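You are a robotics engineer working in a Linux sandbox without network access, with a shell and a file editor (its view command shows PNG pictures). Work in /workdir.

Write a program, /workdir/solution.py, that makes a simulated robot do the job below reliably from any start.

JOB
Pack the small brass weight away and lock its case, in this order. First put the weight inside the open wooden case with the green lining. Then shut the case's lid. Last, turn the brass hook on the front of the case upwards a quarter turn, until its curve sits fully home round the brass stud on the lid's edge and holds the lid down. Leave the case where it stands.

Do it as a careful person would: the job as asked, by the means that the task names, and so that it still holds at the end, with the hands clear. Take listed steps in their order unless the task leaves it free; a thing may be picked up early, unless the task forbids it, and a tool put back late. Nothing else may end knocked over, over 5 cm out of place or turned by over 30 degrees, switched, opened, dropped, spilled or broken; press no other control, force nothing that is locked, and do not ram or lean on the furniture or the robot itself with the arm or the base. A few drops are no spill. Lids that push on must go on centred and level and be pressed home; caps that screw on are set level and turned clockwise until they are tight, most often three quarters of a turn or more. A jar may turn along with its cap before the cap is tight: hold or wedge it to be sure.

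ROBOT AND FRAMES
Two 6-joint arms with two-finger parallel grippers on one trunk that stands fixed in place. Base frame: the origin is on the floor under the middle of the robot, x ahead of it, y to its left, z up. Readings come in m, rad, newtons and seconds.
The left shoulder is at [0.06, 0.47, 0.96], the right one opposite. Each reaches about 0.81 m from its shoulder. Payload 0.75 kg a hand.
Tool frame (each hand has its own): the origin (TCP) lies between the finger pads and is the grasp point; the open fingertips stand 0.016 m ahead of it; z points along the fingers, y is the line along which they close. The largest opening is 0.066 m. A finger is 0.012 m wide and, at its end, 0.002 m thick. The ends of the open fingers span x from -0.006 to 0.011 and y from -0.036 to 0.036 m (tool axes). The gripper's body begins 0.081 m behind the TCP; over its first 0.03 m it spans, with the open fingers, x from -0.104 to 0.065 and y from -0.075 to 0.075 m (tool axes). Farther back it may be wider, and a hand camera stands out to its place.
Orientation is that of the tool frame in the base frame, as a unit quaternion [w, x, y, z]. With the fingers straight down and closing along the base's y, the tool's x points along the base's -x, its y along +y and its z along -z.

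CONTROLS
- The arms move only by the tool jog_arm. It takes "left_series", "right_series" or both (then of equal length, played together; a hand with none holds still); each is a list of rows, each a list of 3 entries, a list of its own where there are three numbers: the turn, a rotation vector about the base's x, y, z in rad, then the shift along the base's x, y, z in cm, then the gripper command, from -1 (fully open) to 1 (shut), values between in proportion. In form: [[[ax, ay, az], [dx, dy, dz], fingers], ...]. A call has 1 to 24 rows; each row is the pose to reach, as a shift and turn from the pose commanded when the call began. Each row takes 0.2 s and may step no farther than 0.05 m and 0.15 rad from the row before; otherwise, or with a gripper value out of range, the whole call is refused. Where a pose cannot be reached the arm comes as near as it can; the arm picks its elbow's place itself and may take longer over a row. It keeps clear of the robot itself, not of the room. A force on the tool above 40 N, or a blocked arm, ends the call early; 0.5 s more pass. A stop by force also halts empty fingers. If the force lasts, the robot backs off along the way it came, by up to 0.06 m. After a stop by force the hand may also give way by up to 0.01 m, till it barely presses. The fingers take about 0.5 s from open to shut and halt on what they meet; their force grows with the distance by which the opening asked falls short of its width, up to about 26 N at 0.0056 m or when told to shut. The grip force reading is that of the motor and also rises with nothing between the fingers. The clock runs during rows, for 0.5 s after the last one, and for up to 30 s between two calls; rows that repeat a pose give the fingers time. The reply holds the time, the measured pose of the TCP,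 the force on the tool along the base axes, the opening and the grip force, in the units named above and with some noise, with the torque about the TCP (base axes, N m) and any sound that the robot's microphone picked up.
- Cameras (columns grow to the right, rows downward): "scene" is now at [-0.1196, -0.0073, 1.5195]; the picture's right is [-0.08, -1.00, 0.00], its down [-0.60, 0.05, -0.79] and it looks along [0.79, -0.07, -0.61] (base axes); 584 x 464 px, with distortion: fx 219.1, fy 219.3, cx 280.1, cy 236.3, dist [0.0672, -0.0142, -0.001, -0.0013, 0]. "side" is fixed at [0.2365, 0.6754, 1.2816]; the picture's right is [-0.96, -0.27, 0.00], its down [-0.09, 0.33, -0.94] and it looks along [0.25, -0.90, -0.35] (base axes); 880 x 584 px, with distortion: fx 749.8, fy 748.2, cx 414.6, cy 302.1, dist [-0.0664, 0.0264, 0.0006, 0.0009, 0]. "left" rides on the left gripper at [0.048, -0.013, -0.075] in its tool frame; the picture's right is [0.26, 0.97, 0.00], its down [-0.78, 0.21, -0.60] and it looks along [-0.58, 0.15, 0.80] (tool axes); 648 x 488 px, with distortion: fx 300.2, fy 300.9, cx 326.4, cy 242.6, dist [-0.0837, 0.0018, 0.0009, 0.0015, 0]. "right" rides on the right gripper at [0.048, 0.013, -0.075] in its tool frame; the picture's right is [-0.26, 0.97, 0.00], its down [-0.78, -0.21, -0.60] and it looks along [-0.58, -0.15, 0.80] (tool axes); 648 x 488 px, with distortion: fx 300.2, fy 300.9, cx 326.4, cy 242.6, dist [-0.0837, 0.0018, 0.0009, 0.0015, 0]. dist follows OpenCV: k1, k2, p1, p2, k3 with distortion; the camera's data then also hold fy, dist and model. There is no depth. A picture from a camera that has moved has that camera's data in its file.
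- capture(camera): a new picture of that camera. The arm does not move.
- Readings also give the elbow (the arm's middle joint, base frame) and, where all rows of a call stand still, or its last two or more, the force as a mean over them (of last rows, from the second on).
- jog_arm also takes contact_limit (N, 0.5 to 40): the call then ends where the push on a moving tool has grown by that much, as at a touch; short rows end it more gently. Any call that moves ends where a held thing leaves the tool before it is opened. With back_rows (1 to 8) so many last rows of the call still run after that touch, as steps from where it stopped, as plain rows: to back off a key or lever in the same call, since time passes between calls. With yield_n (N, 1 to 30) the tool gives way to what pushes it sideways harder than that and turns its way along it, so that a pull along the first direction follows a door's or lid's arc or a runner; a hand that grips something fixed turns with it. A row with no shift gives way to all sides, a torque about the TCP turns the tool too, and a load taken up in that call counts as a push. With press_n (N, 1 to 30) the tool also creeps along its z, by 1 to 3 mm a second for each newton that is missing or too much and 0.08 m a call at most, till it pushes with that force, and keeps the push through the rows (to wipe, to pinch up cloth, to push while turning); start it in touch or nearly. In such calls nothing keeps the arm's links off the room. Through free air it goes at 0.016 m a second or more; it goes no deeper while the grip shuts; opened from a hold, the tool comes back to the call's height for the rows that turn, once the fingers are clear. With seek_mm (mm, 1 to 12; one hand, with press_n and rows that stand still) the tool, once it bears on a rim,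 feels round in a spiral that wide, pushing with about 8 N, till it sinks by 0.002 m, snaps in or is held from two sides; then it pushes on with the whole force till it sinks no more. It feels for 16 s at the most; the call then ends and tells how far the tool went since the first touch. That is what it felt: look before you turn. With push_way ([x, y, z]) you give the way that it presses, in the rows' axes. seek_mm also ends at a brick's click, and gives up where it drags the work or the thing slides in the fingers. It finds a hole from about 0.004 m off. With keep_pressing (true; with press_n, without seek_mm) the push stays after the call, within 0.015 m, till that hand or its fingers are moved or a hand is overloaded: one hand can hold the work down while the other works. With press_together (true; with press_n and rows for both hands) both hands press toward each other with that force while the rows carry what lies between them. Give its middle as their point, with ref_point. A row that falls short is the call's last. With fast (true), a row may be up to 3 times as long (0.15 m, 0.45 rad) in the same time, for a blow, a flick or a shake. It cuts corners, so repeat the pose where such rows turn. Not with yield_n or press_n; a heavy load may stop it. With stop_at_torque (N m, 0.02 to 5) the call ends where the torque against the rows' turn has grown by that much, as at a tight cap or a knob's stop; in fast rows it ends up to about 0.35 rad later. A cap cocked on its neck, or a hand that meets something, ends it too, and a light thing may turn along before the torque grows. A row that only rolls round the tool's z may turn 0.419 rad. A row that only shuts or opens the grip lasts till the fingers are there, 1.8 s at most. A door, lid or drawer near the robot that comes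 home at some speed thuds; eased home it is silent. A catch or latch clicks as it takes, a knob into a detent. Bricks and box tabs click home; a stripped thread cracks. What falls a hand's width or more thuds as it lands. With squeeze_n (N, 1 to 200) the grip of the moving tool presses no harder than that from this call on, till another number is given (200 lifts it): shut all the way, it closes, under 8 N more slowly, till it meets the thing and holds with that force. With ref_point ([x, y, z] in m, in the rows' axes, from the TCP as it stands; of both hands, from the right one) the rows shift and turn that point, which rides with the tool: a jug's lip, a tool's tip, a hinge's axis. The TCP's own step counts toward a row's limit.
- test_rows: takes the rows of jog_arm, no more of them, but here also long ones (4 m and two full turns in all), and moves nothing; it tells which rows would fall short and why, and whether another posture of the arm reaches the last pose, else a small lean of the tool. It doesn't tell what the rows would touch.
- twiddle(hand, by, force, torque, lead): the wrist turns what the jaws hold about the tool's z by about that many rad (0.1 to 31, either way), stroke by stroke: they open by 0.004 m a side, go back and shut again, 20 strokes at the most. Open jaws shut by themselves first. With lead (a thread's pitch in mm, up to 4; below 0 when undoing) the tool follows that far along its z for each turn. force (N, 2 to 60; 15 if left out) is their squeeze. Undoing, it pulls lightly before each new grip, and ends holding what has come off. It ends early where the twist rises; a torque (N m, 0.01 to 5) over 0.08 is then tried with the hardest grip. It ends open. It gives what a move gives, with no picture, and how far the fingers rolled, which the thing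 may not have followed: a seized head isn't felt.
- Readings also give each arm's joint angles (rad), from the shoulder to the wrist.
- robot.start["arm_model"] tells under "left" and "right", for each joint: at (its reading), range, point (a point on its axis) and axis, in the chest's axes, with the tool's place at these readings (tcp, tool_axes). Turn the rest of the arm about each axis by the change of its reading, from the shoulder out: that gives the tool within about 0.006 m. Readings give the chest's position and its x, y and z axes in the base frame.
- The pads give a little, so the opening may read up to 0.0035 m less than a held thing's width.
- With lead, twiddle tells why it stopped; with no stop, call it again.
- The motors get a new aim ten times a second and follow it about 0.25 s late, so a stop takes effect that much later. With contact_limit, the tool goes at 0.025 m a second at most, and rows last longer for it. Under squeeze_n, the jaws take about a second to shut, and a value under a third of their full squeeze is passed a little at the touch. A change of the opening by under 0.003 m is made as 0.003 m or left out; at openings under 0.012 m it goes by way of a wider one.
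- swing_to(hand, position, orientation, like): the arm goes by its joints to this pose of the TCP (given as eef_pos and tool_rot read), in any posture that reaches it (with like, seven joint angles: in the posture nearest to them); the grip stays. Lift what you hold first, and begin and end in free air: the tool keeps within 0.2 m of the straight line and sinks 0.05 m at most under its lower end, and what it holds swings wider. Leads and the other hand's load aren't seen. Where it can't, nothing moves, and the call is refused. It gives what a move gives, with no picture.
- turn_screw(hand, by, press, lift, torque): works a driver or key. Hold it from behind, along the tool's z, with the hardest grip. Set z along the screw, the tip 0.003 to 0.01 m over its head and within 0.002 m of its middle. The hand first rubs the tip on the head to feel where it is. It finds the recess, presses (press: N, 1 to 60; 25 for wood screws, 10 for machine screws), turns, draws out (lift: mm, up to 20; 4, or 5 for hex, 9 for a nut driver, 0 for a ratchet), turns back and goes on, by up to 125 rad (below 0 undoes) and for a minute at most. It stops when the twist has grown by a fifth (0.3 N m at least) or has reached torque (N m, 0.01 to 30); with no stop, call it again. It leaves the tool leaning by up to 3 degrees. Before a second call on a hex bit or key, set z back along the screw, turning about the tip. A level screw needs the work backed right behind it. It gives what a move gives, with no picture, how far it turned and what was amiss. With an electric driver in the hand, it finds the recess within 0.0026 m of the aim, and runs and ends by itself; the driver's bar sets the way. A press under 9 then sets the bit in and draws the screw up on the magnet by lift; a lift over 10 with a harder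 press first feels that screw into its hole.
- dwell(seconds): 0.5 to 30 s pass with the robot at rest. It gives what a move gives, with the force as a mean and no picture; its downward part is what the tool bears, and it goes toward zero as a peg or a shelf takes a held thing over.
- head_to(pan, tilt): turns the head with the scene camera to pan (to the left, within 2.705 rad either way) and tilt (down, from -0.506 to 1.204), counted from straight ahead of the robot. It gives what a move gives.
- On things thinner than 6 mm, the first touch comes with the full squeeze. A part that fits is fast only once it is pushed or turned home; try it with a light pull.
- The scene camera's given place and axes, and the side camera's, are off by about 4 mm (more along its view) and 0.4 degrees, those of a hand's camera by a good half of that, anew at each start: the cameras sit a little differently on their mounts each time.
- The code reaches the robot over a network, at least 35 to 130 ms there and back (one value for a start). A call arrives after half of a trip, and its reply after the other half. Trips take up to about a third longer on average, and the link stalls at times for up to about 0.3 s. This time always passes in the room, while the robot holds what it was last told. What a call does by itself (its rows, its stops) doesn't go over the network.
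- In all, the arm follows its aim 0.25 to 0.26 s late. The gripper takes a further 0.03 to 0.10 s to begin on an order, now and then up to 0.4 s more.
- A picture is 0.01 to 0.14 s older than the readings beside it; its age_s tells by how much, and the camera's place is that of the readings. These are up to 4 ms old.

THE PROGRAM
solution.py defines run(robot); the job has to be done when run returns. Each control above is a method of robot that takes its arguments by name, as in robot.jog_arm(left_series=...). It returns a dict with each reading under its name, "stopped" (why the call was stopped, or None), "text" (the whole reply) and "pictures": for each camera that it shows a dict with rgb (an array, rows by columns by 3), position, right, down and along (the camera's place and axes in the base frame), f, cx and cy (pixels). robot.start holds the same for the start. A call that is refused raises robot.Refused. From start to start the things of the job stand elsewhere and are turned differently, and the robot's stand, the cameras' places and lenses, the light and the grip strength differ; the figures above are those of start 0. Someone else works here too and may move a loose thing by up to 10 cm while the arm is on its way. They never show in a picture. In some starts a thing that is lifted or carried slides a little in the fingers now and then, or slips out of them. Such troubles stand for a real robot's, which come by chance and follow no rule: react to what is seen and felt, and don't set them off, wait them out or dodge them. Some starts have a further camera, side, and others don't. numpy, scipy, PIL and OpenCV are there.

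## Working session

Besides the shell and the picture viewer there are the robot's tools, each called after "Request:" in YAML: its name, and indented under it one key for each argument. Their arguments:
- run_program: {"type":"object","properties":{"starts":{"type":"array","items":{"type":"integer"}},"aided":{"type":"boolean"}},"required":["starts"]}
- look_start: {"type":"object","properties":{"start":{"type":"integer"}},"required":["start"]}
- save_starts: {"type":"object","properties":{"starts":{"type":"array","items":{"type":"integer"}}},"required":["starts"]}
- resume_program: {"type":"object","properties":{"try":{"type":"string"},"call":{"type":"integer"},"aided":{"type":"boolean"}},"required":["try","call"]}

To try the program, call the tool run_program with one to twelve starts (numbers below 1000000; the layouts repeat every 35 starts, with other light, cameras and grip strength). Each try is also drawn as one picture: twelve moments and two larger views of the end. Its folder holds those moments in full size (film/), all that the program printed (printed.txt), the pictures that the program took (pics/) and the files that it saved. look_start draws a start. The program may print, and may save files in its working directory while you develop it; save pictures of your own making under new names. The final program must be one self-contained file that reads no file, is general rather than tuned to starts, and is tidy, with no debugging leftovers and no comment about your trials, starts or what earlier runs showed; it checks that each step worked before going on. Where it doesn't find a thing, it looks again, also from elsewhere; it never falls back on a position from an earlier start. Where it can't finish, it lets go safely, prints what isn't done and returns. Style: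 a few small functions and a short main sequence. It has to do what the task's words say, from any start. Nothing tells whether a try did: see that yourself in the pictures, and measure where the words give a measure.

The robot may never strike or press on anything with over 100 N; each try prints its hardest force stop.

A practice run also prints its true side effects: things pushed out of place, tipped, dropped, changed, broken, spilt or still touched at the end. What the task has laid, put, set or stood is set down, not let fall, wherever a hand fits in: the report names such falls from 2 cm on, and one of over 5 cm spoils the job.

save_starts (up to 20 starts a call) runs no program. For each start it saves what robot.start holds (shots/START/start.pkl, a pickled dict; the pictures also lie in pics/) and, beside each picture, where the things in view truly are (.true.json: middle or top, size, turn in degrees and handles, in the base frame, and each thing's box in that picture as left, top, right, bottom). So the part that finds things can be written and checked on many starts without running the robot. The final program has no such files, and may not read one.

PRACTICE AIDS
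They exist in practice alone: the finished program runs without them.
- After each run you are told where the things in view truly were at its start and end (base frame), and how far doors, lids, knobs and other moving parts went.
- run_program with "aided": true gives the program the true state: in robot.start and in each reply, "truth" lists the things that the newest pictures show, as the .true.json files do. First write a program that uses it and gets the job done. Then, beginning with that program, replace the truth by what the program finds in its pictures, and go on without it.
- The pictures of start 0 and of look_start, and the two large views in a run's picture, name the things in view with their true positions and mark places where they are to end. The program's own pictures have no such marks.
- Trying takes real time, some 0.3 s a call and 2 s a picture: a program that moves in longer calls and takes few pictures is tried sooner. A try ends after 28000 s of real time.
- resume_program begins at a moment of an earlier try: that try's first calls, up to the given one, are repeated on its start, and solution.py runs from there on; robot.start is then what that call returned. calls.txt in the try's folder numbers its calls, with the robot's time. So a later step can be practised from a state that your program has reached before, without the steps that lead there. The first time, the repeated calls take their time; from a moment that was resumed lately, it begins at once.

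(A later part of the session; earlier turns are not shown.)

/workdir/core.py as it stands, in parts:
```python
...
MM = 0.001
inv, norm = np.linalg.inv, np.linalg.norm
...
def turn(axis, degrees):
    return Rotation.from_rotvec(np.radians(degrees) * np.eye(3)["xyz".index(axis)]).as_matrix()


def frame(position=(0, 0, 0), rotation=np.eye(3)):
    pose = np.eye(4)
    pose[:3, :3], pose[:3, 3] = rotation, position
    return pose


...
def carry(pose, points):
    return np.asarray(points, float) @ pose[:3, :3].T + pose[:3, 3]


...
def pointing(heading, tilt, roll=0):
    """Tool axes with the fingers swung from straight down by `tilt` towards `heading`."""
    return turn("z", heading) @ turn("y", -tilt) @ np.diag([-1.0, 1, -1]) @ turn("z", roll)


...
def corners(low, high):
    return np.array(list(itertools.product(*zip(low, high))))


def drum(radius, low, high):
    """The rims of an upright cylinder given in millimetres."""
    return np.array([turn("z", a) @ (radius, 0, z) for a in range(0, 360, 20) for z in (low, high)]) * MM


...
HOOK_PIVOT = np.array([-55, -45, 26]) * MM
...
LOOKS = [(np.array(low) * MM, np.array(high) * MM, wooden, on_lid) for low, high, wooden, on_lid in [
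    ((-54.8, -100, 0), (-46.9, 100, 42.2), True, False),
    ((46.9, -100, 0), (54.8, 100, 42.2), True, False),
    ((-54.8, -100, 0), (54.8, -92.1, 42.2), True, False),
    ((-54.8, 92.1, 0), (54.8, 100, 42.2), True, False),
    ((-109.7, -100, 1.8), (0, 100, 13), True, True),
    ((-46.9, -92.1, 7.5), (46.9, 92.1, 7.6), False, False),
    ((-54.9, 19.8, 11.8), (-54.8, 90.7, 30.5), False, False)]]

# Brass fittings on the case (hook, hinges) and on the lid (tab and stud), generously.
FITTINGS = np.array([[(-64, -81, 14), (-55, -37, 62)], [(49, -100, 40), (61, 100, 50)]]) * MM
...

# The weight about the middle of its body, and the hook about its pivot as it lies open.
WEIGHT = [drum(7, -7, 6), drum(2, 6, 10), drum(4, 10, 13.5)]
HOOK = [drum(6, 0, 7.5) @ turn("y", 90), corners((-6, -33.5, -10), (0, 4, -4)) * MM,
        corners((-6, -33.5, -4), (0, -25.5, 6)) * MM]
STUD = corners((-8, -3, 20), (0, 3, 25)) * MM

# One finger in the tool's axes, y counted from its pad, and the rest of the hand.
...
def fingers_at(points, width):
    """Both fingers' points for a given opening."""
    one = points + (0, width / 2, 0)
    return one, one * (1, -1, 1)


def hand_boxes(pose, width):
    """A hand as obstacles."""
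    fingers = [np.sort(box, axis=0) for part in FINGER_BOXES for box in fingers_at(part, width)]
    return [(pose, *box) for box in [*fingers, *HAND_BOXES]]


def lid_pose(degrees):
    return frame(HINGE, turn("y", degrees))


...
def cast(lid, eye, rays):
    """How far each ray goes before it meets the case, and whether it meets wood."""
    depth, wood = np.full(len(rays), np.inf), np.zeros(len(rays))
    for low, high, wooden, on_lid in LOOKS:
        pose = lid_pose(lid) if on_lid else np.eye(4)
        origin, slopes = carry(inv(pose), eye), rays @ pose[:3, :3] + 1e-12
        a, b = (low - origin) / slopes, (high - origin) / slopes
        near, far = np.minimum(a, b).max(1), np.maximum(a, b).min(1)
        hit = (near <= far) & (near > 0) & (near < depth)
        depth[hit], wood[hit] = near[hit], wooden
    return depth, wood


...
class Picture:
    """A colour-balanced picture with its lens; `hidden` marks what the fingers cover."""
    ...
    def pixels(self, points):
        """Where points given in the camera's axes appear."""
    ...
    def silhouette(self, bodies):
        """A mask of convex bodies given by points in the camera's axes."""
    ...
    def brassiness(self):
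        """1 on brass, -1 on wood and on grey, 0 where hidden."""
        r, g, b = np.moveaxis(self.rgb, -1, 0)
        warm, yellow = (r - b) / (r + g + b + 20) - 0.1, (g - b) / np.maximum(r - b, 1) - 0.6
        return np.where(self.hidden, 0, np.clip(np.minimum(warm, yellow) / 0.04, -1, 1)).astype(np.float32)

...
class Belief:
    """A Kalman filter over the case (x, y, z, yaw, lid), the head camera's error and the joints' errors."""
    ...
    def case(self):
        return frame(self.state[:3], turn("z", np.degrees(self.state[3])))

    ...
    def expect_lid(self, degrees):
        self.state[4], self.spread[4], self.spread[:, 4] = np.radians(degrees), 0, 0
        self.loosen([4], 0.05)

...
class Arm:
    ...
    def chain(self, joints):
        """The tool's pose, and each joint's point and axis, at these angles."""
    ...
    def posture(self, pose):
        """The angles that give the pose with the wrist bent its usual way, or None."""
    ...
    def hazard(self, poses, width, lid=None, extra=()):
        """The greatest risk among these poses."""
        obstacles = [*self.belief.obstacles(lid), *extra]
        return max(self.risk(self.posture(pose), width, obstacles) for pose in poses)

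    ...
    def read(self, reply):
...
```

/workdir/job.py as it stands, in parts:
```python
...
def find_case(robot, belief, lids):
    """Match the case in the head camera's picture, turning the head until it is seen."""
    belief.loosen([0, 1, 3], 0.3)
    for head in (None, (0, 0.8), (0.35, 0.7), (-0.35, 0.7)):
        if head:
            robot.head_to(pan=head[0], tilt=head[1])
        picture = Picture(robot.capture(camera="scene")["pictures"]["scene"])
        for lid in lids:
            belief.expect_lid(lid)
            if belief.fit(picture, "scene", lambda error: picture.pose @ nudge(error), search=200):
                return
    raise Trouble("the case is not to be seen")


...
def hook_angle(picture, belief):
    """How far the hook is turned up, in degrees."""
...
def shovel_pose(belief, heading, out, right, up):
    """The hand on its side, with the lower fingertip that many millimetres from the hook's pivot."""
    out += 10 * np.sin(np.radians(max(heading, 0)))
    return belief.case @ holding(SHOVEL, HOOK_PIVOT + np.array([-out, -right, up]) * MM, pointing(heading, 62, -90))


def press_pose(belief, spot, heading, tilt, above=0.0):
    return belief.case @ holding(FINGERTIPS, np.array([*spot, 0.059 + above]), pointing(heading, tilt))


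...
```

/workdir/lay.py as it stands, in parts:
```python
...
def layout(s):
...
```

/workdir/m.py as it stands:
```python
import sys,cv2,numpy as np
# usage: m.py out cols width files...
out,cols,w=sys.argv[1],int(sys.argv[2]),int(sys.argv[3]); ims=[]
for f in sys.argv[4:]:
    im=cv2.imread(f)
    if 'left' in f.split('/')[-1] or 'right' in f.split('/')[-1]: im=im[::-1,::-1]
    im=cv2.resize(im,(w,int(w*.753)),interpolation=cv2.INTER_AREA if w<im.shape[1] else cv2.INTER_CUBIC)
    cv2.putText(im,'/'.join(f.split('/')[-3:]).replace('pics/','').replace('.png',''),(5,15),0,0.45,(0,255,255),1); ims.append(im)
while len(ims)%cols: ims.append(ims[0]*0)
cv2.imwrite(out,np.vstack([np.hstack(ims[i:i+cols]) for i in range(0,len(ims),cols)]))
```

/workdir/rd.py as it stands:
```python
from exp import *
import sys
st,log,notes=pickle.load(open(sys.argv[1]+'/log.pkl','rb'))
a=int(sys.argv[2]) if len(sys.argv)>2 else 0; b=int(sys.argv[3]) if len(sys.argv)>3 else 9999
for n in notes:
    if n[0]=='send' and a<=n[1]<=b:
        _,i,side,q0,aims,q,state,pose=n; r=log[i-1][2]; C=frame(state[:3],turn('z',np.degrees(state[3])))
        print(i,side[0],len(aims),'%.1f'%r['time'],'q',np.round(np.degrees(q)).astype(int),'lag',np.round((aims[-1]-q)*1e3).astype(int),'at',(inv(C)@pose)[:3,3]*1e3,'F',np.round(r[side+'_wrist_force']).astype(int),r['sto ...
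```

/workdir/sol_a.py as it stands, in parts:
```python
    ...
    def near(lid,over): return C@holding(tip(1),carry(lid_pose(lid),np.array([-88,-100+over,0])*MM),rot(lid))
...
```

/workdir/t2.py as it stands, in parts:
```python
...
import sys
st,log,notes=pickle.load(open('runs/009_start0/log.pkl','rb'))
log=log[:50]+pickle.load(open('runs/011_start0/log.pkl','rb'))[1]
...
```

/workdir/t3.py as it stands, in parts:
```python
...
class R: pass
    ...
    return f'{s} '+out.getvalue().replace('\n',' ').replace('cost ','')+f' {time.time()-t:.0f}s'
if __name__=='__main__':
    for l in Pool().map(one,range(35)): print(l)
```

View /workdir/runs/012_start0/film.png

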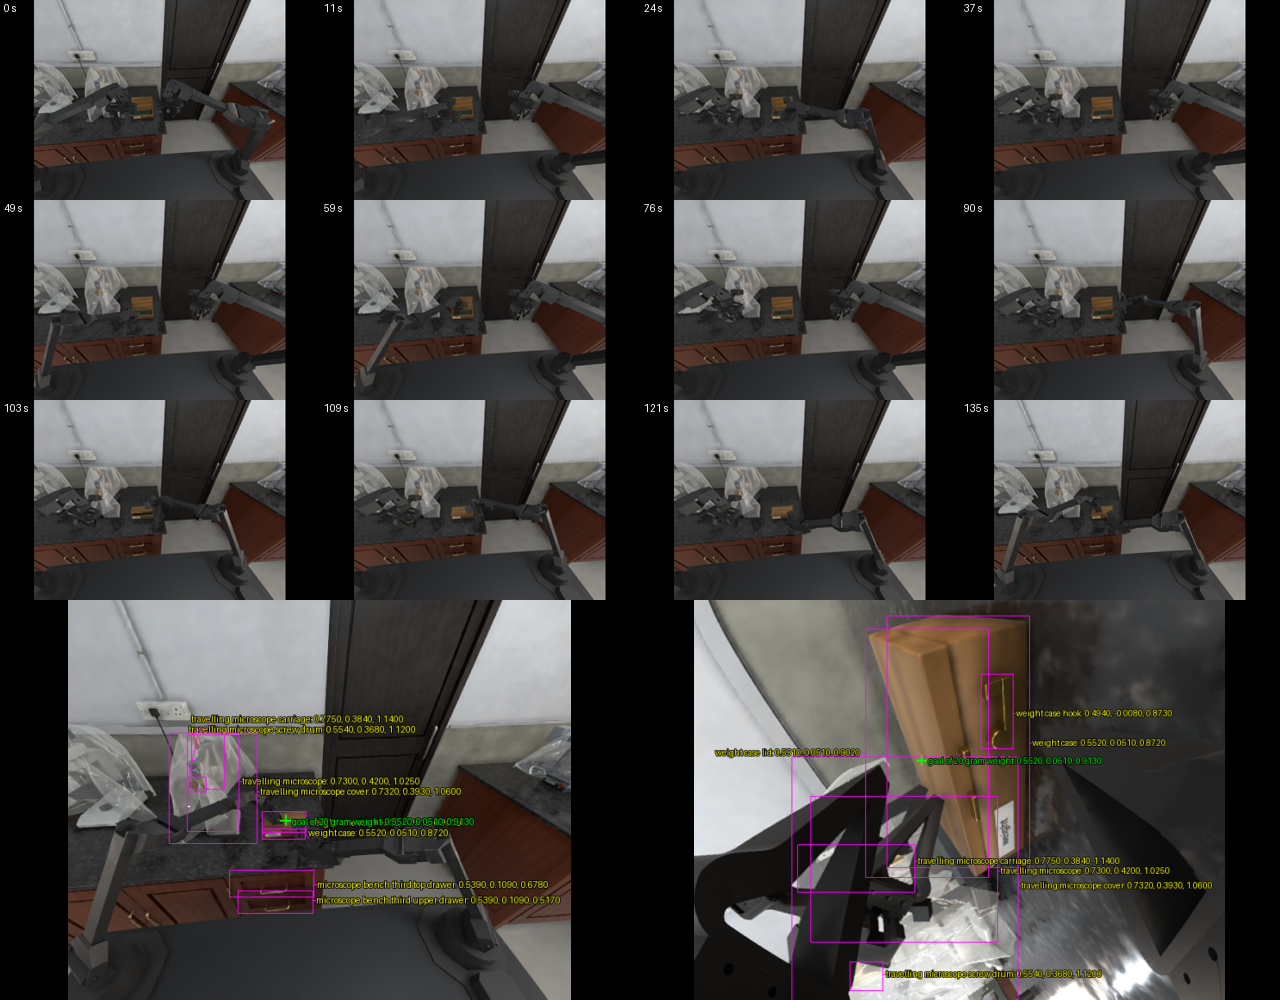

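```bash
cd /workdir && ls runs/012_start0/pics | grep png | tr '\n' ' '; python3 rd.py runs/012_start0
```

```text
000_left.png 000_right.png 000_scene.png 000_side.png 003_scene.png 005_left.png 008_left.png 010_left.png 014_right.png 017_right.png 019_right.png 026_left.png 029_left.png 042_left.png 051_left.png 058_right.png 062_right.png 076_right.png 087_right.png 1 l 7 2.0 q [ 41 -19 102   1  98  21] lag [ 14 -15  17 -13 -12  13] at [-248.6  301.8  254.3] F [ 9 -9  7] 
2 r 8 4.2 q [ 41 -19 101   1  98  21] lag [ 14 -17  19 -13 -18  12] at [-249.7 -301.4  254.2] F [ 8 10  8] 
4 l 12 7.7 q [51  8 74  0 99 40] lag [ -1  10 -16  -1   7  -5] at [-240.9  109.2  233.7] F [-10  12 -10] 
6 l 10 10.8 q [ 53  13  92 -15  56  47] lag [ 0 17 -7 -2  2  4] at [-162.5   60.9  125.2] F [ 1 -1  8] 
8 l 6 12.9 q [ 51  19  97 -36  36  64] lag [ -5  17 -12   2   2  -7] at [-103.4   52.3   83.3] F [-2  0  5] 
10 l 18 17.8 q [ 41 -20 101   3  98  23] lag [  3 -15  30  -2  -9   1] at [-301.5  244.7  257.4] F [ 8 -9  5] 
11 r 15 21.8 q [ 57  15  65   0 100  47] lag [ -2  11 -17   1  11  -4] at [-255.5 -166.9  233.7] F [-10 -18 -12] 
13 r 8 24.5 q [ 61  31  65 -20  67  51] lag [  1  17 -19  -1   8   3] at [-160.9  -59.8  125.4] F [-2 -6  3] 
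15 r 6 26.7 q [ 59  35  71 -37  48  62] lag [-2 14 -3 -5  9  5] at [-100.6  -49.8   84.8] F [1 4 6] 
17 r 22 36.8 q [ 43 -19 101  -1  97  22] lag [ -6 -17  37   2 -16 -10] at [-295.9 -350.2  260.1] F [7 9 6] 
18 l 3 38.1 q [ 41 -20 101   3  98  23] lag [  7 -10   2  -4 -10   4] at [-302.   247.3  258.9] F [ 4 -4  2] 
19 l 18 43.0 q [ 50  25  84 -29  66  86] lag [  0   9 -25   0   2  -2] at [-103.5  100.4   85.5] F [-11  12   0] 
20 l 2 43.9 q [ 50  25  82 -29  67  86] lag [ -5   1  -6   8  16 -12] at [-98.8  95.5  96.2] F [-10  12  -3] 
22 l 7 46.0 q [ 49  29  85 -30  61  89] lag [-5  8  6 -1 -7  1] at [-95.   97.6  48.3] F [ 1 -2  6] 
23 l 2 47.0 q [ 49  29  84 -30  62  89] lag [-3 -1 -4  7  3  0] at [-92.8  97.3  53.7] F [-10  11  -2] 
25 l 5 48.7 q [ 48  32  86 -32  57  91] lag [-5 10  8  3 -6  5] at [-85.5 100.8  19.9] F [ 3 -9 12] 
26 l 2 49.7 q [ 48  32  86 -31  58  90] lag [  0  -1 -12   0   8   3] at [-85.8 102.5  20.1] F [-9 10 -3] 
27 l 2 50.6 q [ 48  32  85 -31  59  91] lag [ 6 -1  4 -3 -5 -4] at [-83.1 101.2  25. ] F [-10  13   1] 
28 l 2 51.6 q [ 48  32  85 -31  58  90] lag [ 4  1 12 -2 -4  2] at [-83.5  99.9  24.8] F [ 4 -4  4] 
29 l 2 52.5 q [ 48  32  86 -31  58  90] lag [ 4  0  1 -2  2  4] at [-85.3 101.5  21.1] F [ 6 -5  3] 
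30 l 3 53.9 q [ 48  32  86 -31  58  91] lag [ 0 -1  1  0  1 -5] at [-86.  100.7  20.7] F [-2  3  3] 
31 l 6 55.7 q [ 48  28  81 -28  65  85] lag [ -5 -40   2  -1  -6   0] at [-86.5 100.7  74.6] F [ 0 -1 -9] 
32 l 2 56.6 q [ 48  28  79 -28  67  84] lag [ 3  1 -5 -1  7  2] at [-84.3 100.   84.5] F [-3  6 -6] 
33 l 9 59.2 q [ 45  45  48 -21  68  57] lag [  0  18  -4 -11   3   1] at [-1.9 29.5 83.5] F [-20  20  -4] 
35 l 6 61.1 q [ 45  45  58 -23  58  61] lag [ -1  -3   4 -12  -3   4] at [-2.6 30.6 34.9] F [ 12 -13   1] 
36 l 2 62.0 q [ 45  46  57 -24  58  62] lag [ 4 -2 -5  4  3  0] at [-0.7 31.3 37.8] F [-9 10 -5] 
37 l 3 63.2 q [ 45  47  56 -24  59  61] lag [ 5 18 -4  4  4  1] at [-0.4 30.5 31. ] F [-19  19   0] 
38 l 3 64.3 q [ 45  47  56 -24  59  61] lag [ 4 21 -2 -2  0  7] at [-0.4 30.4 29.4] F [-5  6  3] 
39 l 3 65.7 q [ 45  47  56 -24  59  62] lag [ 2 18 -2  3  0 -3] at [-0.3 30.4 29.3] F [-7  8  3] 
40 l 8 67.9 q [ 45  46  49 -22  68  58] lag [  1 -34  -3   8   7 -11] at [-0.7 29.3 81.6] F [ 1  1 -8] 
41 l 2 68.8 q [ 45  45  47 -21  70  56] lag [ 1  2  1 -4  0  9] at [-1.7 28.4 93.1] F [-9  9 -7] 
43 l 23 76.0 q [ 40 -16  95   3  98  26] lag [  8 -25  86 -16 -43 -15] at [-280.2  234.   271.9] F [  9 -10   6] 
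44 l 3 77.2 q [ 40 -20 102   3  98  23] lag [  5 -11   7  -3 -16  -1] at [-300.9  250.9  252.1] F [ 9 -8  8] 
45 r 3 78.3 q [ 42 -20 101  -1  98  22] lag [-1 -7  0  2 -8 -1] at [-297.5 -353.6  260.9] F [1 2 1] 
46 r 20 83.6 q [ 61  31  66 -20  67  51] lag [  2   6 -24  -4   3  -1] at [-161.7  -61.7  117.4] F [ -7 -15  -2] 
48 r 23 89.9 q [ 32  27  87  74  54 -73] lag [  1 -50  20 -12 -18  -8] at [-94.1 -98.2 143.8] F [16 11 -3] 
49 r 19 94.3 q [  25   41   81  124   44 -136] lag [  4  24 -21  -2 -12   8] at [  66.7 -143.6  131.5] F [-16 -10   3] 
51 r 4 95.8 q [  28   45   72  122   39 -132] lag [ 3 17  0  5  0 -3] at [  79.8 -108.9  132.6] F [-19 -12   3] 
52 r 4 97.1 q [  30   48   67  123   36 -131] lag [4 9 7 2 3 0] at [ 82.  -83.3 130.7] F [-16 -12   4] 
53 r 2 98.1 q [  30   48   67  122   37 -131] lag [-4  1  9  2 14 -2] at [ 80.1 -83.1 132.3] F [-14  -7   3] 
54 r 20 102.7 q [ 45  34  67  -3  42 -67] lag [ 16  14  21 -73 -42  88] at [-32.5 -81.1 104.5] F [-8 -8  2] 
55 r 9 105.0 q [ 49  37  65 -16  45 -59] lag [ 2 12  5 -1 -1  2] at [-37.2 -73.9  86.2] F [-16 -20  -3] 
56 r 17 109.0 q [ 46  33  73 -14  40 -61] lag [  0 -34  26  -9  -7   9] at [ -35.5 -104.7   83.2] F [17 19 -2] 
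57 r 4 110.3 q [ 46  28  73 -14  45 -62] lag [  3 -19  -4   8  -2  -7] at [ -46.9 -112.8  122.7] F [  1  -1 -10] 
58 r 3 115.0 q [ 46  28  73 -14  45 -62] lag [  2 -15  -2   2  -1   1] at [ -46.9 -112.   125.6] F [ 5  4 -5] 
59 r 20 120.0 q [ 64  34  88 -82  46  19] lag [ -2  34 -23  17  -4   7] at [-100.4  -67.3   73.1] F [ -8 -14   4] 
61 l 3 121.5 q [ 40 -20 102   3  98  23] lag [ 1 -3  2 -3 -2 -1] at [-299.5  254.1  254.3] F [-4  0 -5] 
62 l 23 127.3 q [ 33  38  56  21  62 -35] lag [  6  -1 -13 -18 -13  14] at [ -6.7  33.8 112.7] F [-21  12  -3] 
63 l 2 128.3 q [ 33  38  53  20  64 -34] lag [10 -2 -5 -7  4  6] at [ -2.6  34.1 126.1] F [-22  15  -6] 
64 l 7 130.2 q [ 33  39  62  21  54 -36] lag [ 2 -3  7  1 -1 -8] at [-5.8 30.1 79.3] F [11 -6  9] 
65 l 3 131.4 q [ 33  39  62  22  53 -37] lag [ 1  5 12 -2  2 -4] at [-4.5 28.3 78.9] F [14 -6 15] 
66 l 3 132.6 q [ 33  38  63  22  51 -37] lag [ 1 19  5 -6  3 -1] at [-4.4 27.7 79.2] F [13 -6 18] 
67 l 3 133.7 q [ 33  38  64  23  50 -38] lag [ 2 29  7 -7  5 -2] at [-3.5 26.5 79.2] F [ 9 -3 20] 
68 l 3 134.9 q [ 33  38  64  23  49 -38] lag [ 1 28 11 -4  2 -5] at [-2.8 25.2 79. ] F [11 -3 26] 
```

```bash
cd /workdir && cat > hk.py <<'EOF'
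from exp import *
import job,sys
def looks(run):
    st,log,notes=pickle.load(open(run+'/log.pkl','rb'))
    for n in notes:
        if n[0]=='look':
            _,i,side,m,cam,state,dbg,hid,me,pose=n
            p=Picture(log[i-1][2]['pictures'][side]); p.camera=cam; p.hidden=hid; p.matched=m; p.raw=log[i-1][2]['pictures'][side]['rgb']; p.dbg=dbg; p.side=side
            B=Belief(state[:3]); B.state=state.copy(); p.truth={t['name']:t for t in log[i-1][2].get('truth',[])}; p.tool=pose
            yield i,p,B
def draw(p,z=1):
    im=cv2.resize(np.ascontiguousarray(p.raw[...,::-1]),None,fx=z,fy=z,interpolation=cv2.INTER_CUBIC)
    d=p.dbg
    for q,r,s in zip(d['px'],d['r'],d['seen']):
        if s: cv2.circle(im,tuple(np.round((q+.5)*z-.5).astype(int).tolist()),1,(0,255,0) if r<1 else (0,0,255),-1)
    return im
if __name__=='__main__':
    ims=[]
    for i,p,B in looks(sys.argv[1]):
        if len(sys.argv)<3 or str(i) in sys.argv[2:]:
            im=draw(p)[::-1,::-1].copy(); cv2.putText(im,f"{i} {p.side} {p.dbg['share']:.2f} {p.dbg['jump']:.0f} lid {B.lid:.1f}",(5,15),0,.5,(0,255,255),1); ims.append(im)
    c=min(len(ims),3 if len(ims)>4 else 2)
    while len(ims)%c: ims.append(ims[0]*0)
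    cv2.imwrite('v/a.png',np.vstack([np.hstack(ims[i:i+c]) for i in range(0,len(ims),c)]))
EOF
python3 hk.py runs/012_start0 50 60 69
python3 - <<'EOF'
import sys; sys.path.insert(0,'/workdir')
from hk import *
out=[]
for i,p,B in looks('/workdir/runs/012_start0'):
    if i in (8+1,16,47,60,69):
        piv=inv(p.camera)@B.case@frame(HOOK_PIVOT); c=p.pixels(carry(piv,[0,-.012,.005])).astype(int)
        r=70; f=lambda im: cv2.resize(cv2.getRectSubPix(im,(2*r,2*r),tuple(map(float,c))),None,fx=2.4,fy=2.4,interpolation=cv2.INTER_CUBIC)
        im=np.ascontiguousarray(p.raw[...,::-1]); e=cv2.cvtColor(np.uint8(127+127*p.brassiness()),cv2.COLOR_GRAY2BGR)
        m=p.silhouette([carry(piv,STUD)]+[carry(piv,q) for q in HOOK]); cs,_=cv2.findContours(m,1,1); cv2.drawContours(e,cs,-1,(0,0,255),1)
        out.append(np.vstack([f(im),f(e)]))
cv2.imwrite('/workdir/v/b.png',np.hstack(out))
EOF
```

```text
(no output)
```

View /workdir/v/a.png

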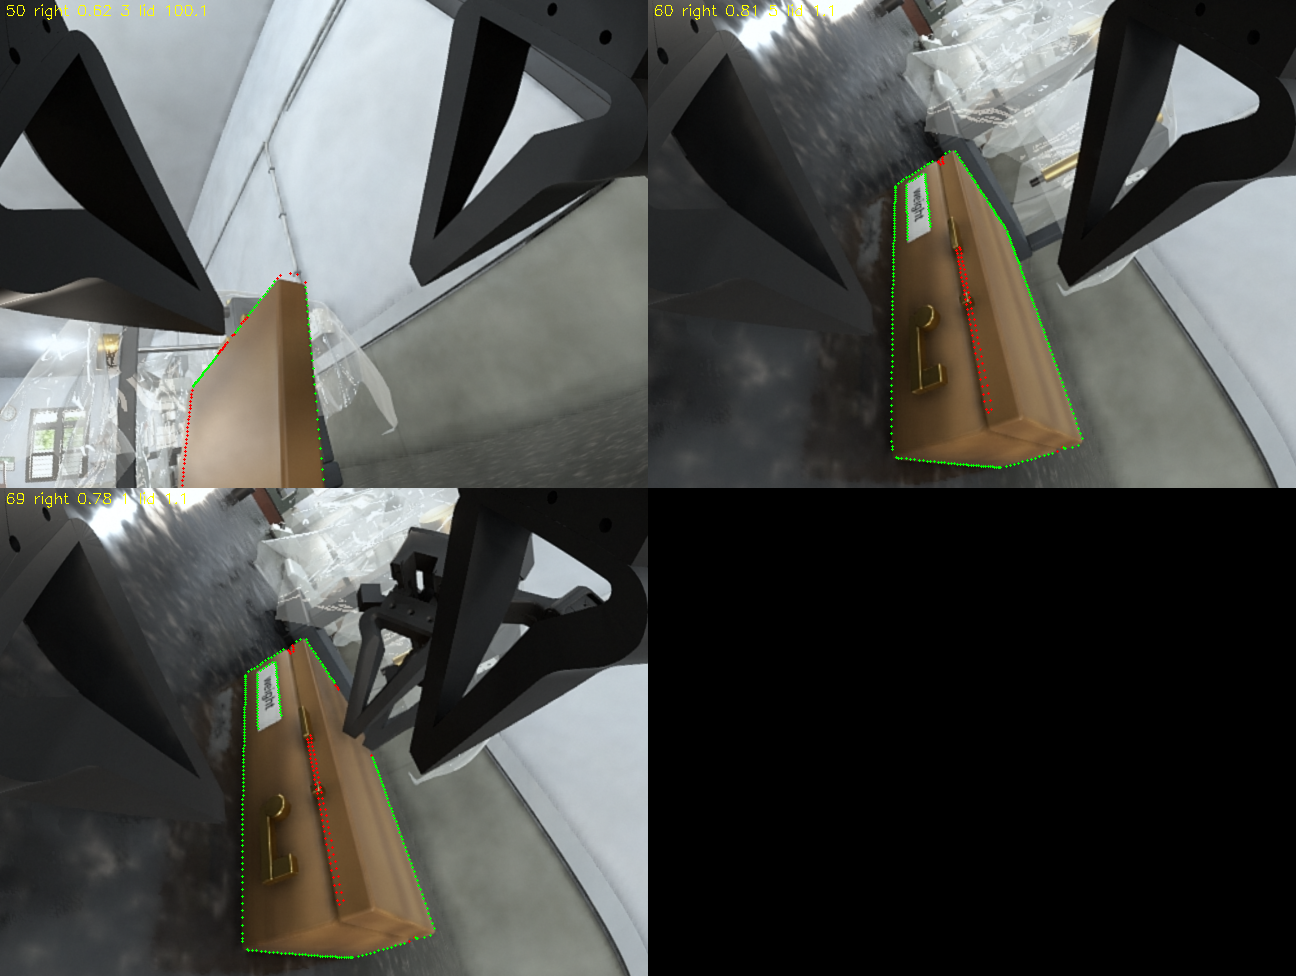

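View /workdir/v/b.png

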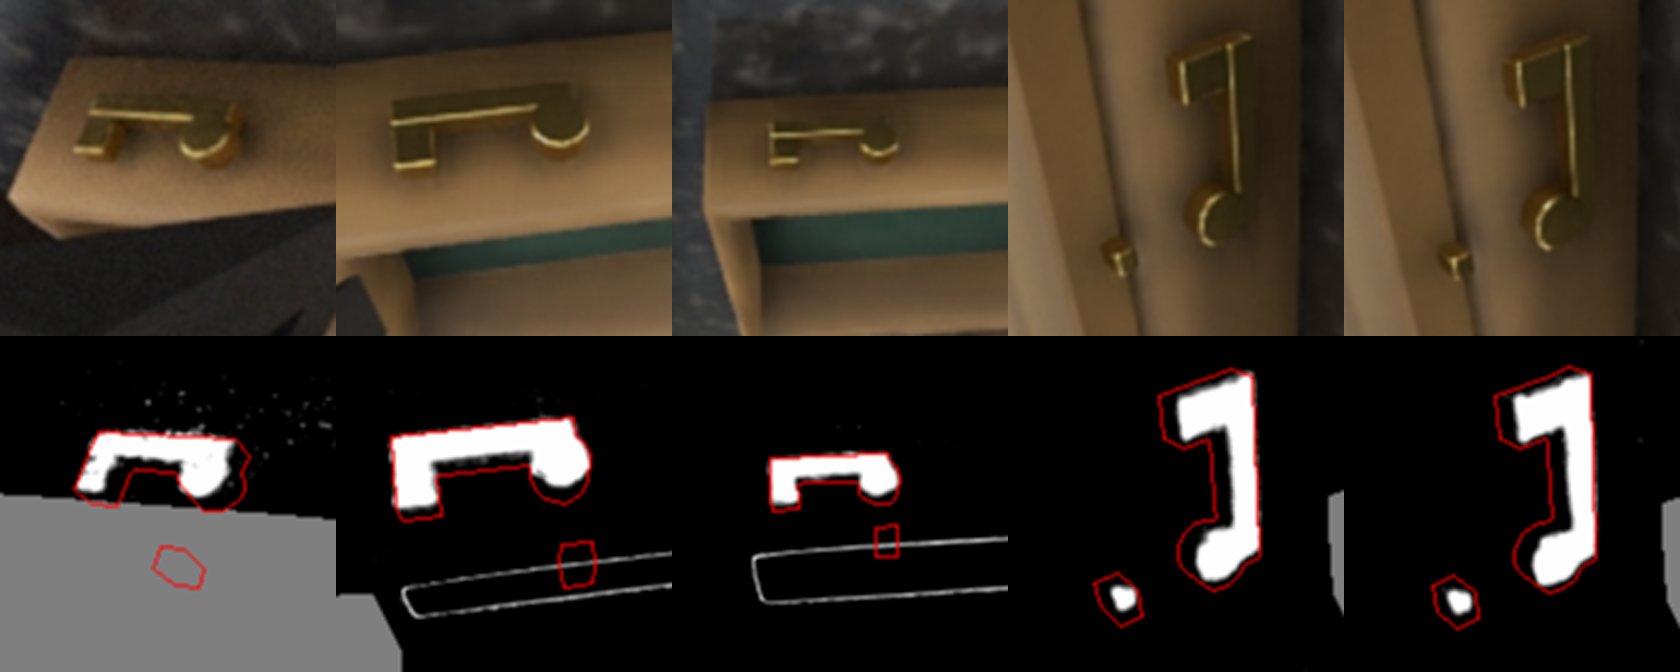

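```bash
cd /workdir && python3 - <<'EOF'
import re
s=open('core.py').read()
s=s.replace('''# The weight about the middle of its body, and the hook about its pivot as it lies open.
WEIGHT = [drum(7, -7, 6), drum(2, 6, 10), drum(4, 10, 13.5)]
HOOK = [drum(6, 0, 7.5) @ turn("y", 90), corners((-6, -33.5, -10), (0, 4, -4)) * MM,
        corners((-6, -33.5, -4), (0, -25.5, 6)) * MM]
STUD = corners((-8, -3, 20), (0, 3, 25)) * MM
''','''# The weight about the middle of its body, and the faces of the open hook and of the stud about the pivot.
WEIGHT = [drum(7, -7, 6), drum(2, 6, 10), drum(4, 10, 13.5)]
HOOK = [drum(6, 6.5, 7.5) @ turn("y", 90), corners((-6, -33.5, -10), (-5, 4, -4)) * MM,
        corners((-6, -33.5, -4), (-5, -25.5, 6)) * MM]
STUD = corners((-8, -2.5, 20), (-7, 2.5, 25)) * MM
''')
s=s.replace('''        depth[hit], wood[hit] = near[hit], wooden
    return depth, wood''','''        depth[hit], wood[hit] = near[hit], wooden
    return depth, wood''')
s=s.replace('''    for low, high, wooden, on_lid in LOOKS:
        pose = lid_pose(lid) if on_lid else np.eye(4)
        origin''','''    for low, high, wooden, on_lid in LOOKS + [SEAM] * (lid < 10):
        pose = lid_pose(lid) if on_lid else np.eye(4)
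        origin''')
s=s.replace('''    ((-54.9, 19.8, 11.8), (-54.8, 90.7, 30.5), False, False)]]
''','''    ((-54.9, 19.8, 11.8), (-54.8, 90.7, 30.5), False, False)]]
SEAM = (np.array([-54.7, -99.9, 40]) * MM, np.array([54.7, 99.9, 48]) * MM, True, False)  # under the shut lid
''')
s=s.replace("LOOKS + [SEAM] * (lid < 10)","LOOKS + [SEAM] * int(lid < 10)")
open('core.py','w').write(s)
EOF
cat > t4.py <<'EOF'
from hk import *
import time
for i,p,B in looks('/workdir/runs/012_start0'):
    if i in (60,69): t=time.time(); print(i,job.hook_angle(p,B),B.scores,time.time()-t)
st,log,notes=pickle.load(open('runs/011_start0/log.pkl','rb'))
print([ (i+1,n,k.get('camera')) for i,(n,k,r) in enumerate(log) if n=='capture'])
EOF
python3 t4.py; ls runs/011_start0/pics | grep png | tr '\n' ' '
```

```text
60 -2 0.671779492828219 0.0400233268737793
69 -2 0.6617835093352754 0.03890562057495117
[(4, 'capture', 'left'), (8, 'capture', 'left'), (13, 'capture', 'side'), (19, 'capture', 'right'), (23, 'capture', 'side'), (24, 'capture', 'right'), (26, 'capture', 'side'), (27, 'capture', 'right'), (29, 'capture', 'side'), (30, 'capture', 'right'), (32, 'capture', 'side'), (33, 'capture', 'right'), (35, 'capture', 'side'), (36, 'capture', 'right'), (38, 'capture', 'side'), (39, 'capture', 'right'), (41, 'capture', 'side'), (42, 'capture', 'right'), (44, 'capture', 'side'), (45, 'capture', 'right'), (47, 'capture', 'side'), (48, 'capture', 'right'), (50, 'capture', 'side'), (51, 'capture', 'right'), (53, 'capture', 'side'), (54, 'capture', 'right')]
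061_right.png 066_left.png 071_left.png 077_side.png 084_right.png 088_side.png 089_right.png 091_side.png 092_right.png 095_side.png 096_right.png 098_side.png 099_right.png 101_side.png 102_right.png 104_side.png 105_right.png 108_side.png 109_right.png 111_side.png 112_right.png 114_side.png 115_right.png 117_side.png 118_right.png 121_side.png 122_right.png 
```

```bash
cd /workdir && cat > t5.py <<'EOF'
from t3 import *
def setup(s,lid=100):
    r=R(); r.start=pickle.load(open(f'shots/{s}/start.pkl','rb')); C,yaw,w,m=layout(s)
    B=Belief(C[:3,3]); B.state[3]=np.radians(yaw); arms=[Arm(r,h,B) for h in ('left','right')]; arms[0].other,arms[1].other=arms[::-1]
    B.leftmost=w[1]; B.expect_lid(lid); return B,arms,w
def why(arm,pose,width,extra=()):
    joints=arm.posture(pose)
    if joints is None: return 'unreach'
    obstacles=[*arm.belief.obstacles(),*extra]
    pose, points, _ = arm.chain(joints)
    parts = [(carry(pose, np.vstack(fingers_at(FINGER_POINTS, width))), 0, 0.003),
                 (carry(pose, HAND_POINTS), 0, 0.006), (np.linspace(points[2], points[4], 12), 0.035, 0.008)]
    g=[(np.exp(-(gap(carry(inv(place), part), low, high) - girth) / scale),f'o{i}{"FHA"[j]}') for i,(place, low, high) in enumerate(obstacles) for j,(part, girth, scale) in enumerate(parts)]
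    margins = np.r_[joints - arm.limits[:, 0], arm.limits[:, 1] - joints, joints[4] - 0.15, joints[2] - 0.65]
    g+=[(np.exp(-m/.1),n) for m,n in zip(margins,[f'lo{i}' for i in range(6)]+[f'hi{i}' for i in range(6)]+['wrist','elbow'])]
    return f'q {np.round(np.degrees(joints)).astype(int)} '+' '.join(f'{n}:{v:.1f}' for v,n in sorted(g)[::-1][:4] if v>.1)
if __name__=='__main__':
    for s in (31,13):
        B,arms,w=setup(s,0); print(s,np.degrees(arms[0].limits).round().T)
        for a in arms:
            for h in (-20,0,10,20,30):
                print(a.side,h,why(a,shovel_pose(B,h,4,26,-16),OPEN),'|',why(a,shovel_pose(B,h,4,6,18),OPEN))
        for spot in ((-.02,-.06),(0,-.06)):
            for h in (40,60,80):
                for t in (45,58,66): print(spot,h,t,why(arms[1],press_pose(B,spot,h,t,.008),.05,hand_boxes(shovel_pose(B,0,4,26,0),OPEN)))
        break
EOF
python3 t5.py
```

```text
31 [[-175. -104.    2. -175. -105. -175.]
 [ 175.   70.  178.  175.  126.  175.]]
left -20 q [  44   33   97 -131   16 -131] o0F:0.4 o8F:0.3 wrist:0.3 o7H:0.1 | q [  42   27   99 -126   13 -138] o6F:1.9 wrist:0.5 o0F:0.3 o4F:0.3
left 0 q [  51   37   89  -91   35 -157] o0F:0.3 o8F:0.2 o7H:0.1 | q [  49   31   92  -88   34 -162] o6F:1.4 o0F:0.3 o4F:0.3 lo5:0.1
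left 10 q [  54   40   82  -81   46 -161] o0F:0.3 o8F:0.2 o7H:0.1 | q [  52   34   86  -79   45 -165] o6F:0.7 o0F:0.3 o4F:0.3 lo5:0.2
left 20 q [  56   45   74  -73   57 -163] o0F:0.3 o8F:0.2 lo5:0.1 o7H:0.1 | q [  54   39   78  -73   56 -166] o6F:0.7 o0F:0.3 o4F:0.3 lo5:0.2
left 30 q [  57   50   63  -68   68 -165] o0F:0.3 o8F:0.2 lo5:0.2 o7H:0.1 | q [  55   44   67  -68   67 -167] o6F:0.7 o0F:0.3 o4F:0.3 lo5:0.2
right -20 unreach | unreach
right 0 unreach | unreach
right 10 unreach | unreach
right 20 q [ 60  64  36 -62  51 -11] elbow:1.2 o0F:0.3 hi1:0.3 o8F:0.2 | unreach
right 30 q [ 58  56  51 -66  37  -9] o0F:0.3 o8F:0.2 o7H:0.1 | q [ 59  60  37 -55  43 -22] elbow:1.1 o6F:0.7 o0F:0.3 o4F:0.3
(-0.02, -0.06) 40 45 unreach
(-0.02, -0.06) 40 58 q [ 52  56  43 -38  32  47] o14F:47.9 o15H:6.3 o18H:3.3 o16H:3.2
(-0.02, -0.06) 40 66 q [ 53  53  53 -66  23  74] o14F:27.5 o14H:5.3 o16H:4.2 o15H:3.3
(-0.02, -0.06) 60 45 unreach
(-0.02, -0.06) 60 58 q [46 52 49  8 21 -9] o14F:53.1 o15H:9.0 o16H:2.9 o14H:2.5
(-0.02, -0.06) 60 66 q [ 46  50  59  30   6 -32] o14F:39.2 o15H:7.8 o16H:5.8 wrist:1.5
(-0.02, -0.06) 80 45 unreach
(-0.02, -0.06) 80 58 q [ 40  58  37  42  38 -52] o14F:48.2 o12F:2.8 elbow:1.0 o16H:0.8
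(-0.02, -0.06) 80 66 q [ 40  55  48  65  30 -75] o14F:8.5 o12F:1.5 o16H:0.8 o14H:0.1
(0, -0.06) 40 45 unreach
(0, -0.06) 40 58 q [ 51  59  35 -33  34  40] o14F:54.5 o15H:7.7 o14H:5.0 o12F:1.5
(0, -0.06) 40 66 q [ 51  56  48 -59  23  66] o14F:45.7 o15H:10.2 o14H:6.6 o12F:2.3
(0, -0.06) 60 45 unreach
(0, -0.06) 60 58 q [ 45  56  42  10  24 -12] o14F:42.4 o12F:7.1 o14H:5.3 o15H:2.9
(0, -0.06) 60 66 q [ 44  53  53  30   9 -32] o14F:51.9 o12F:7.6 o14H:3.4 o16H:3.2
(0, -0.06) 80 45 unreach
(0, -0.06) 80 58 q [ 39  66  23  38  45 -47] o14F:26.6 elbow:12.7 o12F:11.6 o14H:0.7
(0, -0.06) 80 66 q [ 38  60  40  60  33 -70] o14F:15.4 o12F:11.9 elbow:0.6 hi1:0.2
```

```bash
cd /workdir && cat > t6.py <<'EOF'
from t5 import *
from scipy.optimize import differential_evolution as de
def hz(arm,poses,w,extra=()):
    return min(arm.hazard(poses,w,extra=extra),1e3)
TIPS=np.array([(0,0,16),(10,0,16),(0,2,16),(10,2,16)])*MM
def pp(B,x,y,h,t,roll,jaws,above):
    Rm=pointing(h,t,roll); tips=np.vstack(fingers_at(TIPS,jaws))@Rm.T; low=tips[np.argmin(tips[:,2])] if abs(roll)>1 else Rm@FINGERTIPS
    return B.case@frame(np.array([x,y,.059+above])-low,Rm)
def one(job):
    s,ai,roll,jaws=job
    B,arms,w=setup(s,0); a=arms[ai]; o=a.other
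    def sweep(h): return [shovel_pose(B,h,4,*p) for p in SWEEP[::3]]
    h=min((-20,-10,0,10,18),key=lambda h:hz(a,sweep(h),OPEN)+(h/40)**2); c0=hz(a,sweep(h),OPEN)+(h/40)**2
    if c0>20: return f'{s} {a.side} none'
    boxes=[b for p in sweep(h)[::2] for b in hand_boxes(p,OPEN)]
    def cost(v):
        x,y,hh,t=v; lev=max(0.17/(0.1-y),0.11/(0.065-x))
        return hz(o,[pp(B,x,y,hh,t,roll,jaws,.008)],jaws,boxes)+.15*lev
    r=de(cost,[(-.04,.04),(-.085,.07),(0,100) if ai==0 else (-100,0),(20,72)],seed=0,maxiter=18,popsize=8,polish=False)
    return f'{s} {a.side} h{h} {c0:.1f} roll {roll} jaws {jaws} cost {r.fun:.2f} {np.round(r.x*(1e3,1e3,1,1))} '+why(o,pp(B,*r.x,roll,jaws,.008),jaws,boxes)
if __name__=='__main__':
    for l in Pool().map(one,[(s,ai,roll,jaws) for s,ai in ((31,0),(13,0),(10,1),(34,1),(0,1),(0,0)) for roll,jaws in ((0,0),(0,.05),(90,0),(-90,0))]): print(l)
EOF
time python3 t6.py
```

```text
31 left h10 1.6 roll 0 jaws 0 cost 0.58 [-11. -85.  86.  71.] q [ 35  55  53  81  39 -94] o4F:0.1
31 left h10 1.6 roll 0 jaws 0.05 cost 0.73 [ 19. -85.  76.  72.] q [ 36  55  53  85  29 -94] o4F:0.1
31 left h10 1.6 roll 90 jaws 0 cost 0.43 [-10. -85.  78.  68.] q [37 52 56 77 30  1] 
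31 left h10 1.6 roll -90 jaws 0 cost 0.70 [ -3. -85.  82.  59.] q [  37   54   48   54   37 -157] elbow:0.2
13 left h10 1.5 roll 0 jaws 0 cost 0.45 [ -3. -84.  86.  70.] q [ 37  51  60  84  39 -99] o4F:0.1
13 left h10 1.5 roll 0 jaws 0.05 cost 0.59 [ 17. -85.  83.  70.] q [ 37  53  57  83  37 -96] o4F:0.1
13 left h10 1.5 roll 90 jaws 0 cost 0.37 [ -5. -83.  80.  66.] q [39 49 61 77 32  0] 
13 left h10 1.5 roll -90 jaws 0 cost 0.54 [ -5. -85.  85.  72.] q [ 39  49  66  93  37 162] hi5:0.1
10 right h10 1.5 roll 0 jaws 0 cost 3.42 [-26.  69.  -9.  72.] q [ 53  61  42 -76  39  87] o17H:0.8 o9H:0.6 elbow:0.5 o25H:0.2
10 right h10 1.5 roll 0 jaws 0.05 cost 3.42 [-26.  69.  -9.  72.] q [ 53  61  42 -76  39  87] o17H:0.8 o9H:0.6 elbow:0.5 o25H:0.2
10 right h10 1.5 roll 90 jaws 0 cost 28.07 [-37.  45. -30.  72.] q [ 50  54  56 -94  15   9] o25H:9.5 o17H:9.0 o9A:5.7 o9H:2.4
10 right h10 1.5 roll -90 jaws 0 cost 7.99 [-36.  -1. -29.  72.] q [ 52  63  37 -63  19 158] o9H:2.0 o17H:1.9 o25H:1.1 elbow:1.0
34 right h10 1.5 roll 0 jaws 0 cost 2.34 [ -2.  36. -13.  70.] q [ 51  50  62 -90  24  99] o25H:0.4 o9A:0.4 o9H:0.4 o25A:0.1
34 right h10 1.5 roll 0 jaws 0.05 cost 2.41 [ -1.  32. -14.  71.] q [ 51  50  61 -91  23  99] o25H:0.5 o9A:0.4 o9H:0.2 o25A:0.2
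34 right h10 1.5 roll 90 jaws 0 cost 5.65 [-38.  69.  -7.  35.] q [ 48  53  37 -19  60 -56] o9H:2.0 elbow:1.1 o22H:0.7 o23H:0.3
34 right h10 1.5 roll -90 jaws 0 cost 6.73 [  1. -21. -26.  65.] q [ 50  56  47 -40  16 134] o25H:1.3 o9A:1.3 o9H:1.1 o25A:0.7
0 right h10 1.5 roll 0 jaws 0 cost 0.40 [-26.  -4. -75.  35.] q [ 36  40  60  26  54 -50] 
0 right h10 1.5 roll 0 jaws 0.05 cost 0.42 [-11.   5. -68.  35.] q [ 35  40  61  23  52 -43] 
0 right h10 1.5 roll 90 jaws 0 cost 0.46 [  5.   8. -67.  34.] q [  34   42   57   21   54 -131] 
0 right h10 1.5 roll -90 jaws 0 cost 0.35 [-37.   1. -70.  31.] q [36 38 63 21 54 48] 
0 left h0 2.8 roll 0 jaws 0 cost 0.39 [ -3. -84.  87.  68.] q [  27   46   68   80   55 -105] o4F:0.1
0 left h0 2.8 roll 0 jaws 0.05 cost 0.56 [ 21. -84.  83.  65.] q [ 27  48  62  73  52 -97] o4F:0.1
0 left h0 2.8 roll 90 jaws 0 cost 0.33 [ -1. -85.  79.  62.] q [28 43 69 72 46 -5] 
0 left h0 2.8 roll -90 jaws 0 cost 0.44 [  3. -85.  84.  72.] q [ 27  45  74  88  53 157] 
real	0m30.333s
user	0m59.290s
sys	0m0.113s
```

```bash
cd /workdir && python3 - <<'EOF'
import json,glob
for s in (0,1,10,15,19,27,34):
    for f in glob.glob(f'shots/{s}/pics/*.true.json'):
        for t in json.load(open(f))['things']:
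            if 'cover' in t['name'] : print(s,f[-20:],{k:v for k,v in t.items() if k not in('name','box')})
EOF
ls shots/10/pics shots/27/pics shots/34/pics shots/19/pics shots/1/pics| grep png | tr '\n' ' '; python3 m.py v/a.png 3 600 shots/10/pics/000_scene.png shots/27/pics/000_scene.png shots/34/pics/000_scene.png runs/012_start0/pics/005_left.png runs/012_start0/pics/014_right.png runs/012_start0/pics/026_left.png
```

```text
000_left.png 000_right.png 000_scene.png 000_side.png 000_left.png 000_right.png 000_scene.png 000_side.png 000_left.png 000_right.png 000_scene.png 000_side.png 000_left.png 000_right.png 000_scene.png 000_side.png 000_left.png 000_right.png 000_scene.png 000_side.png 
```

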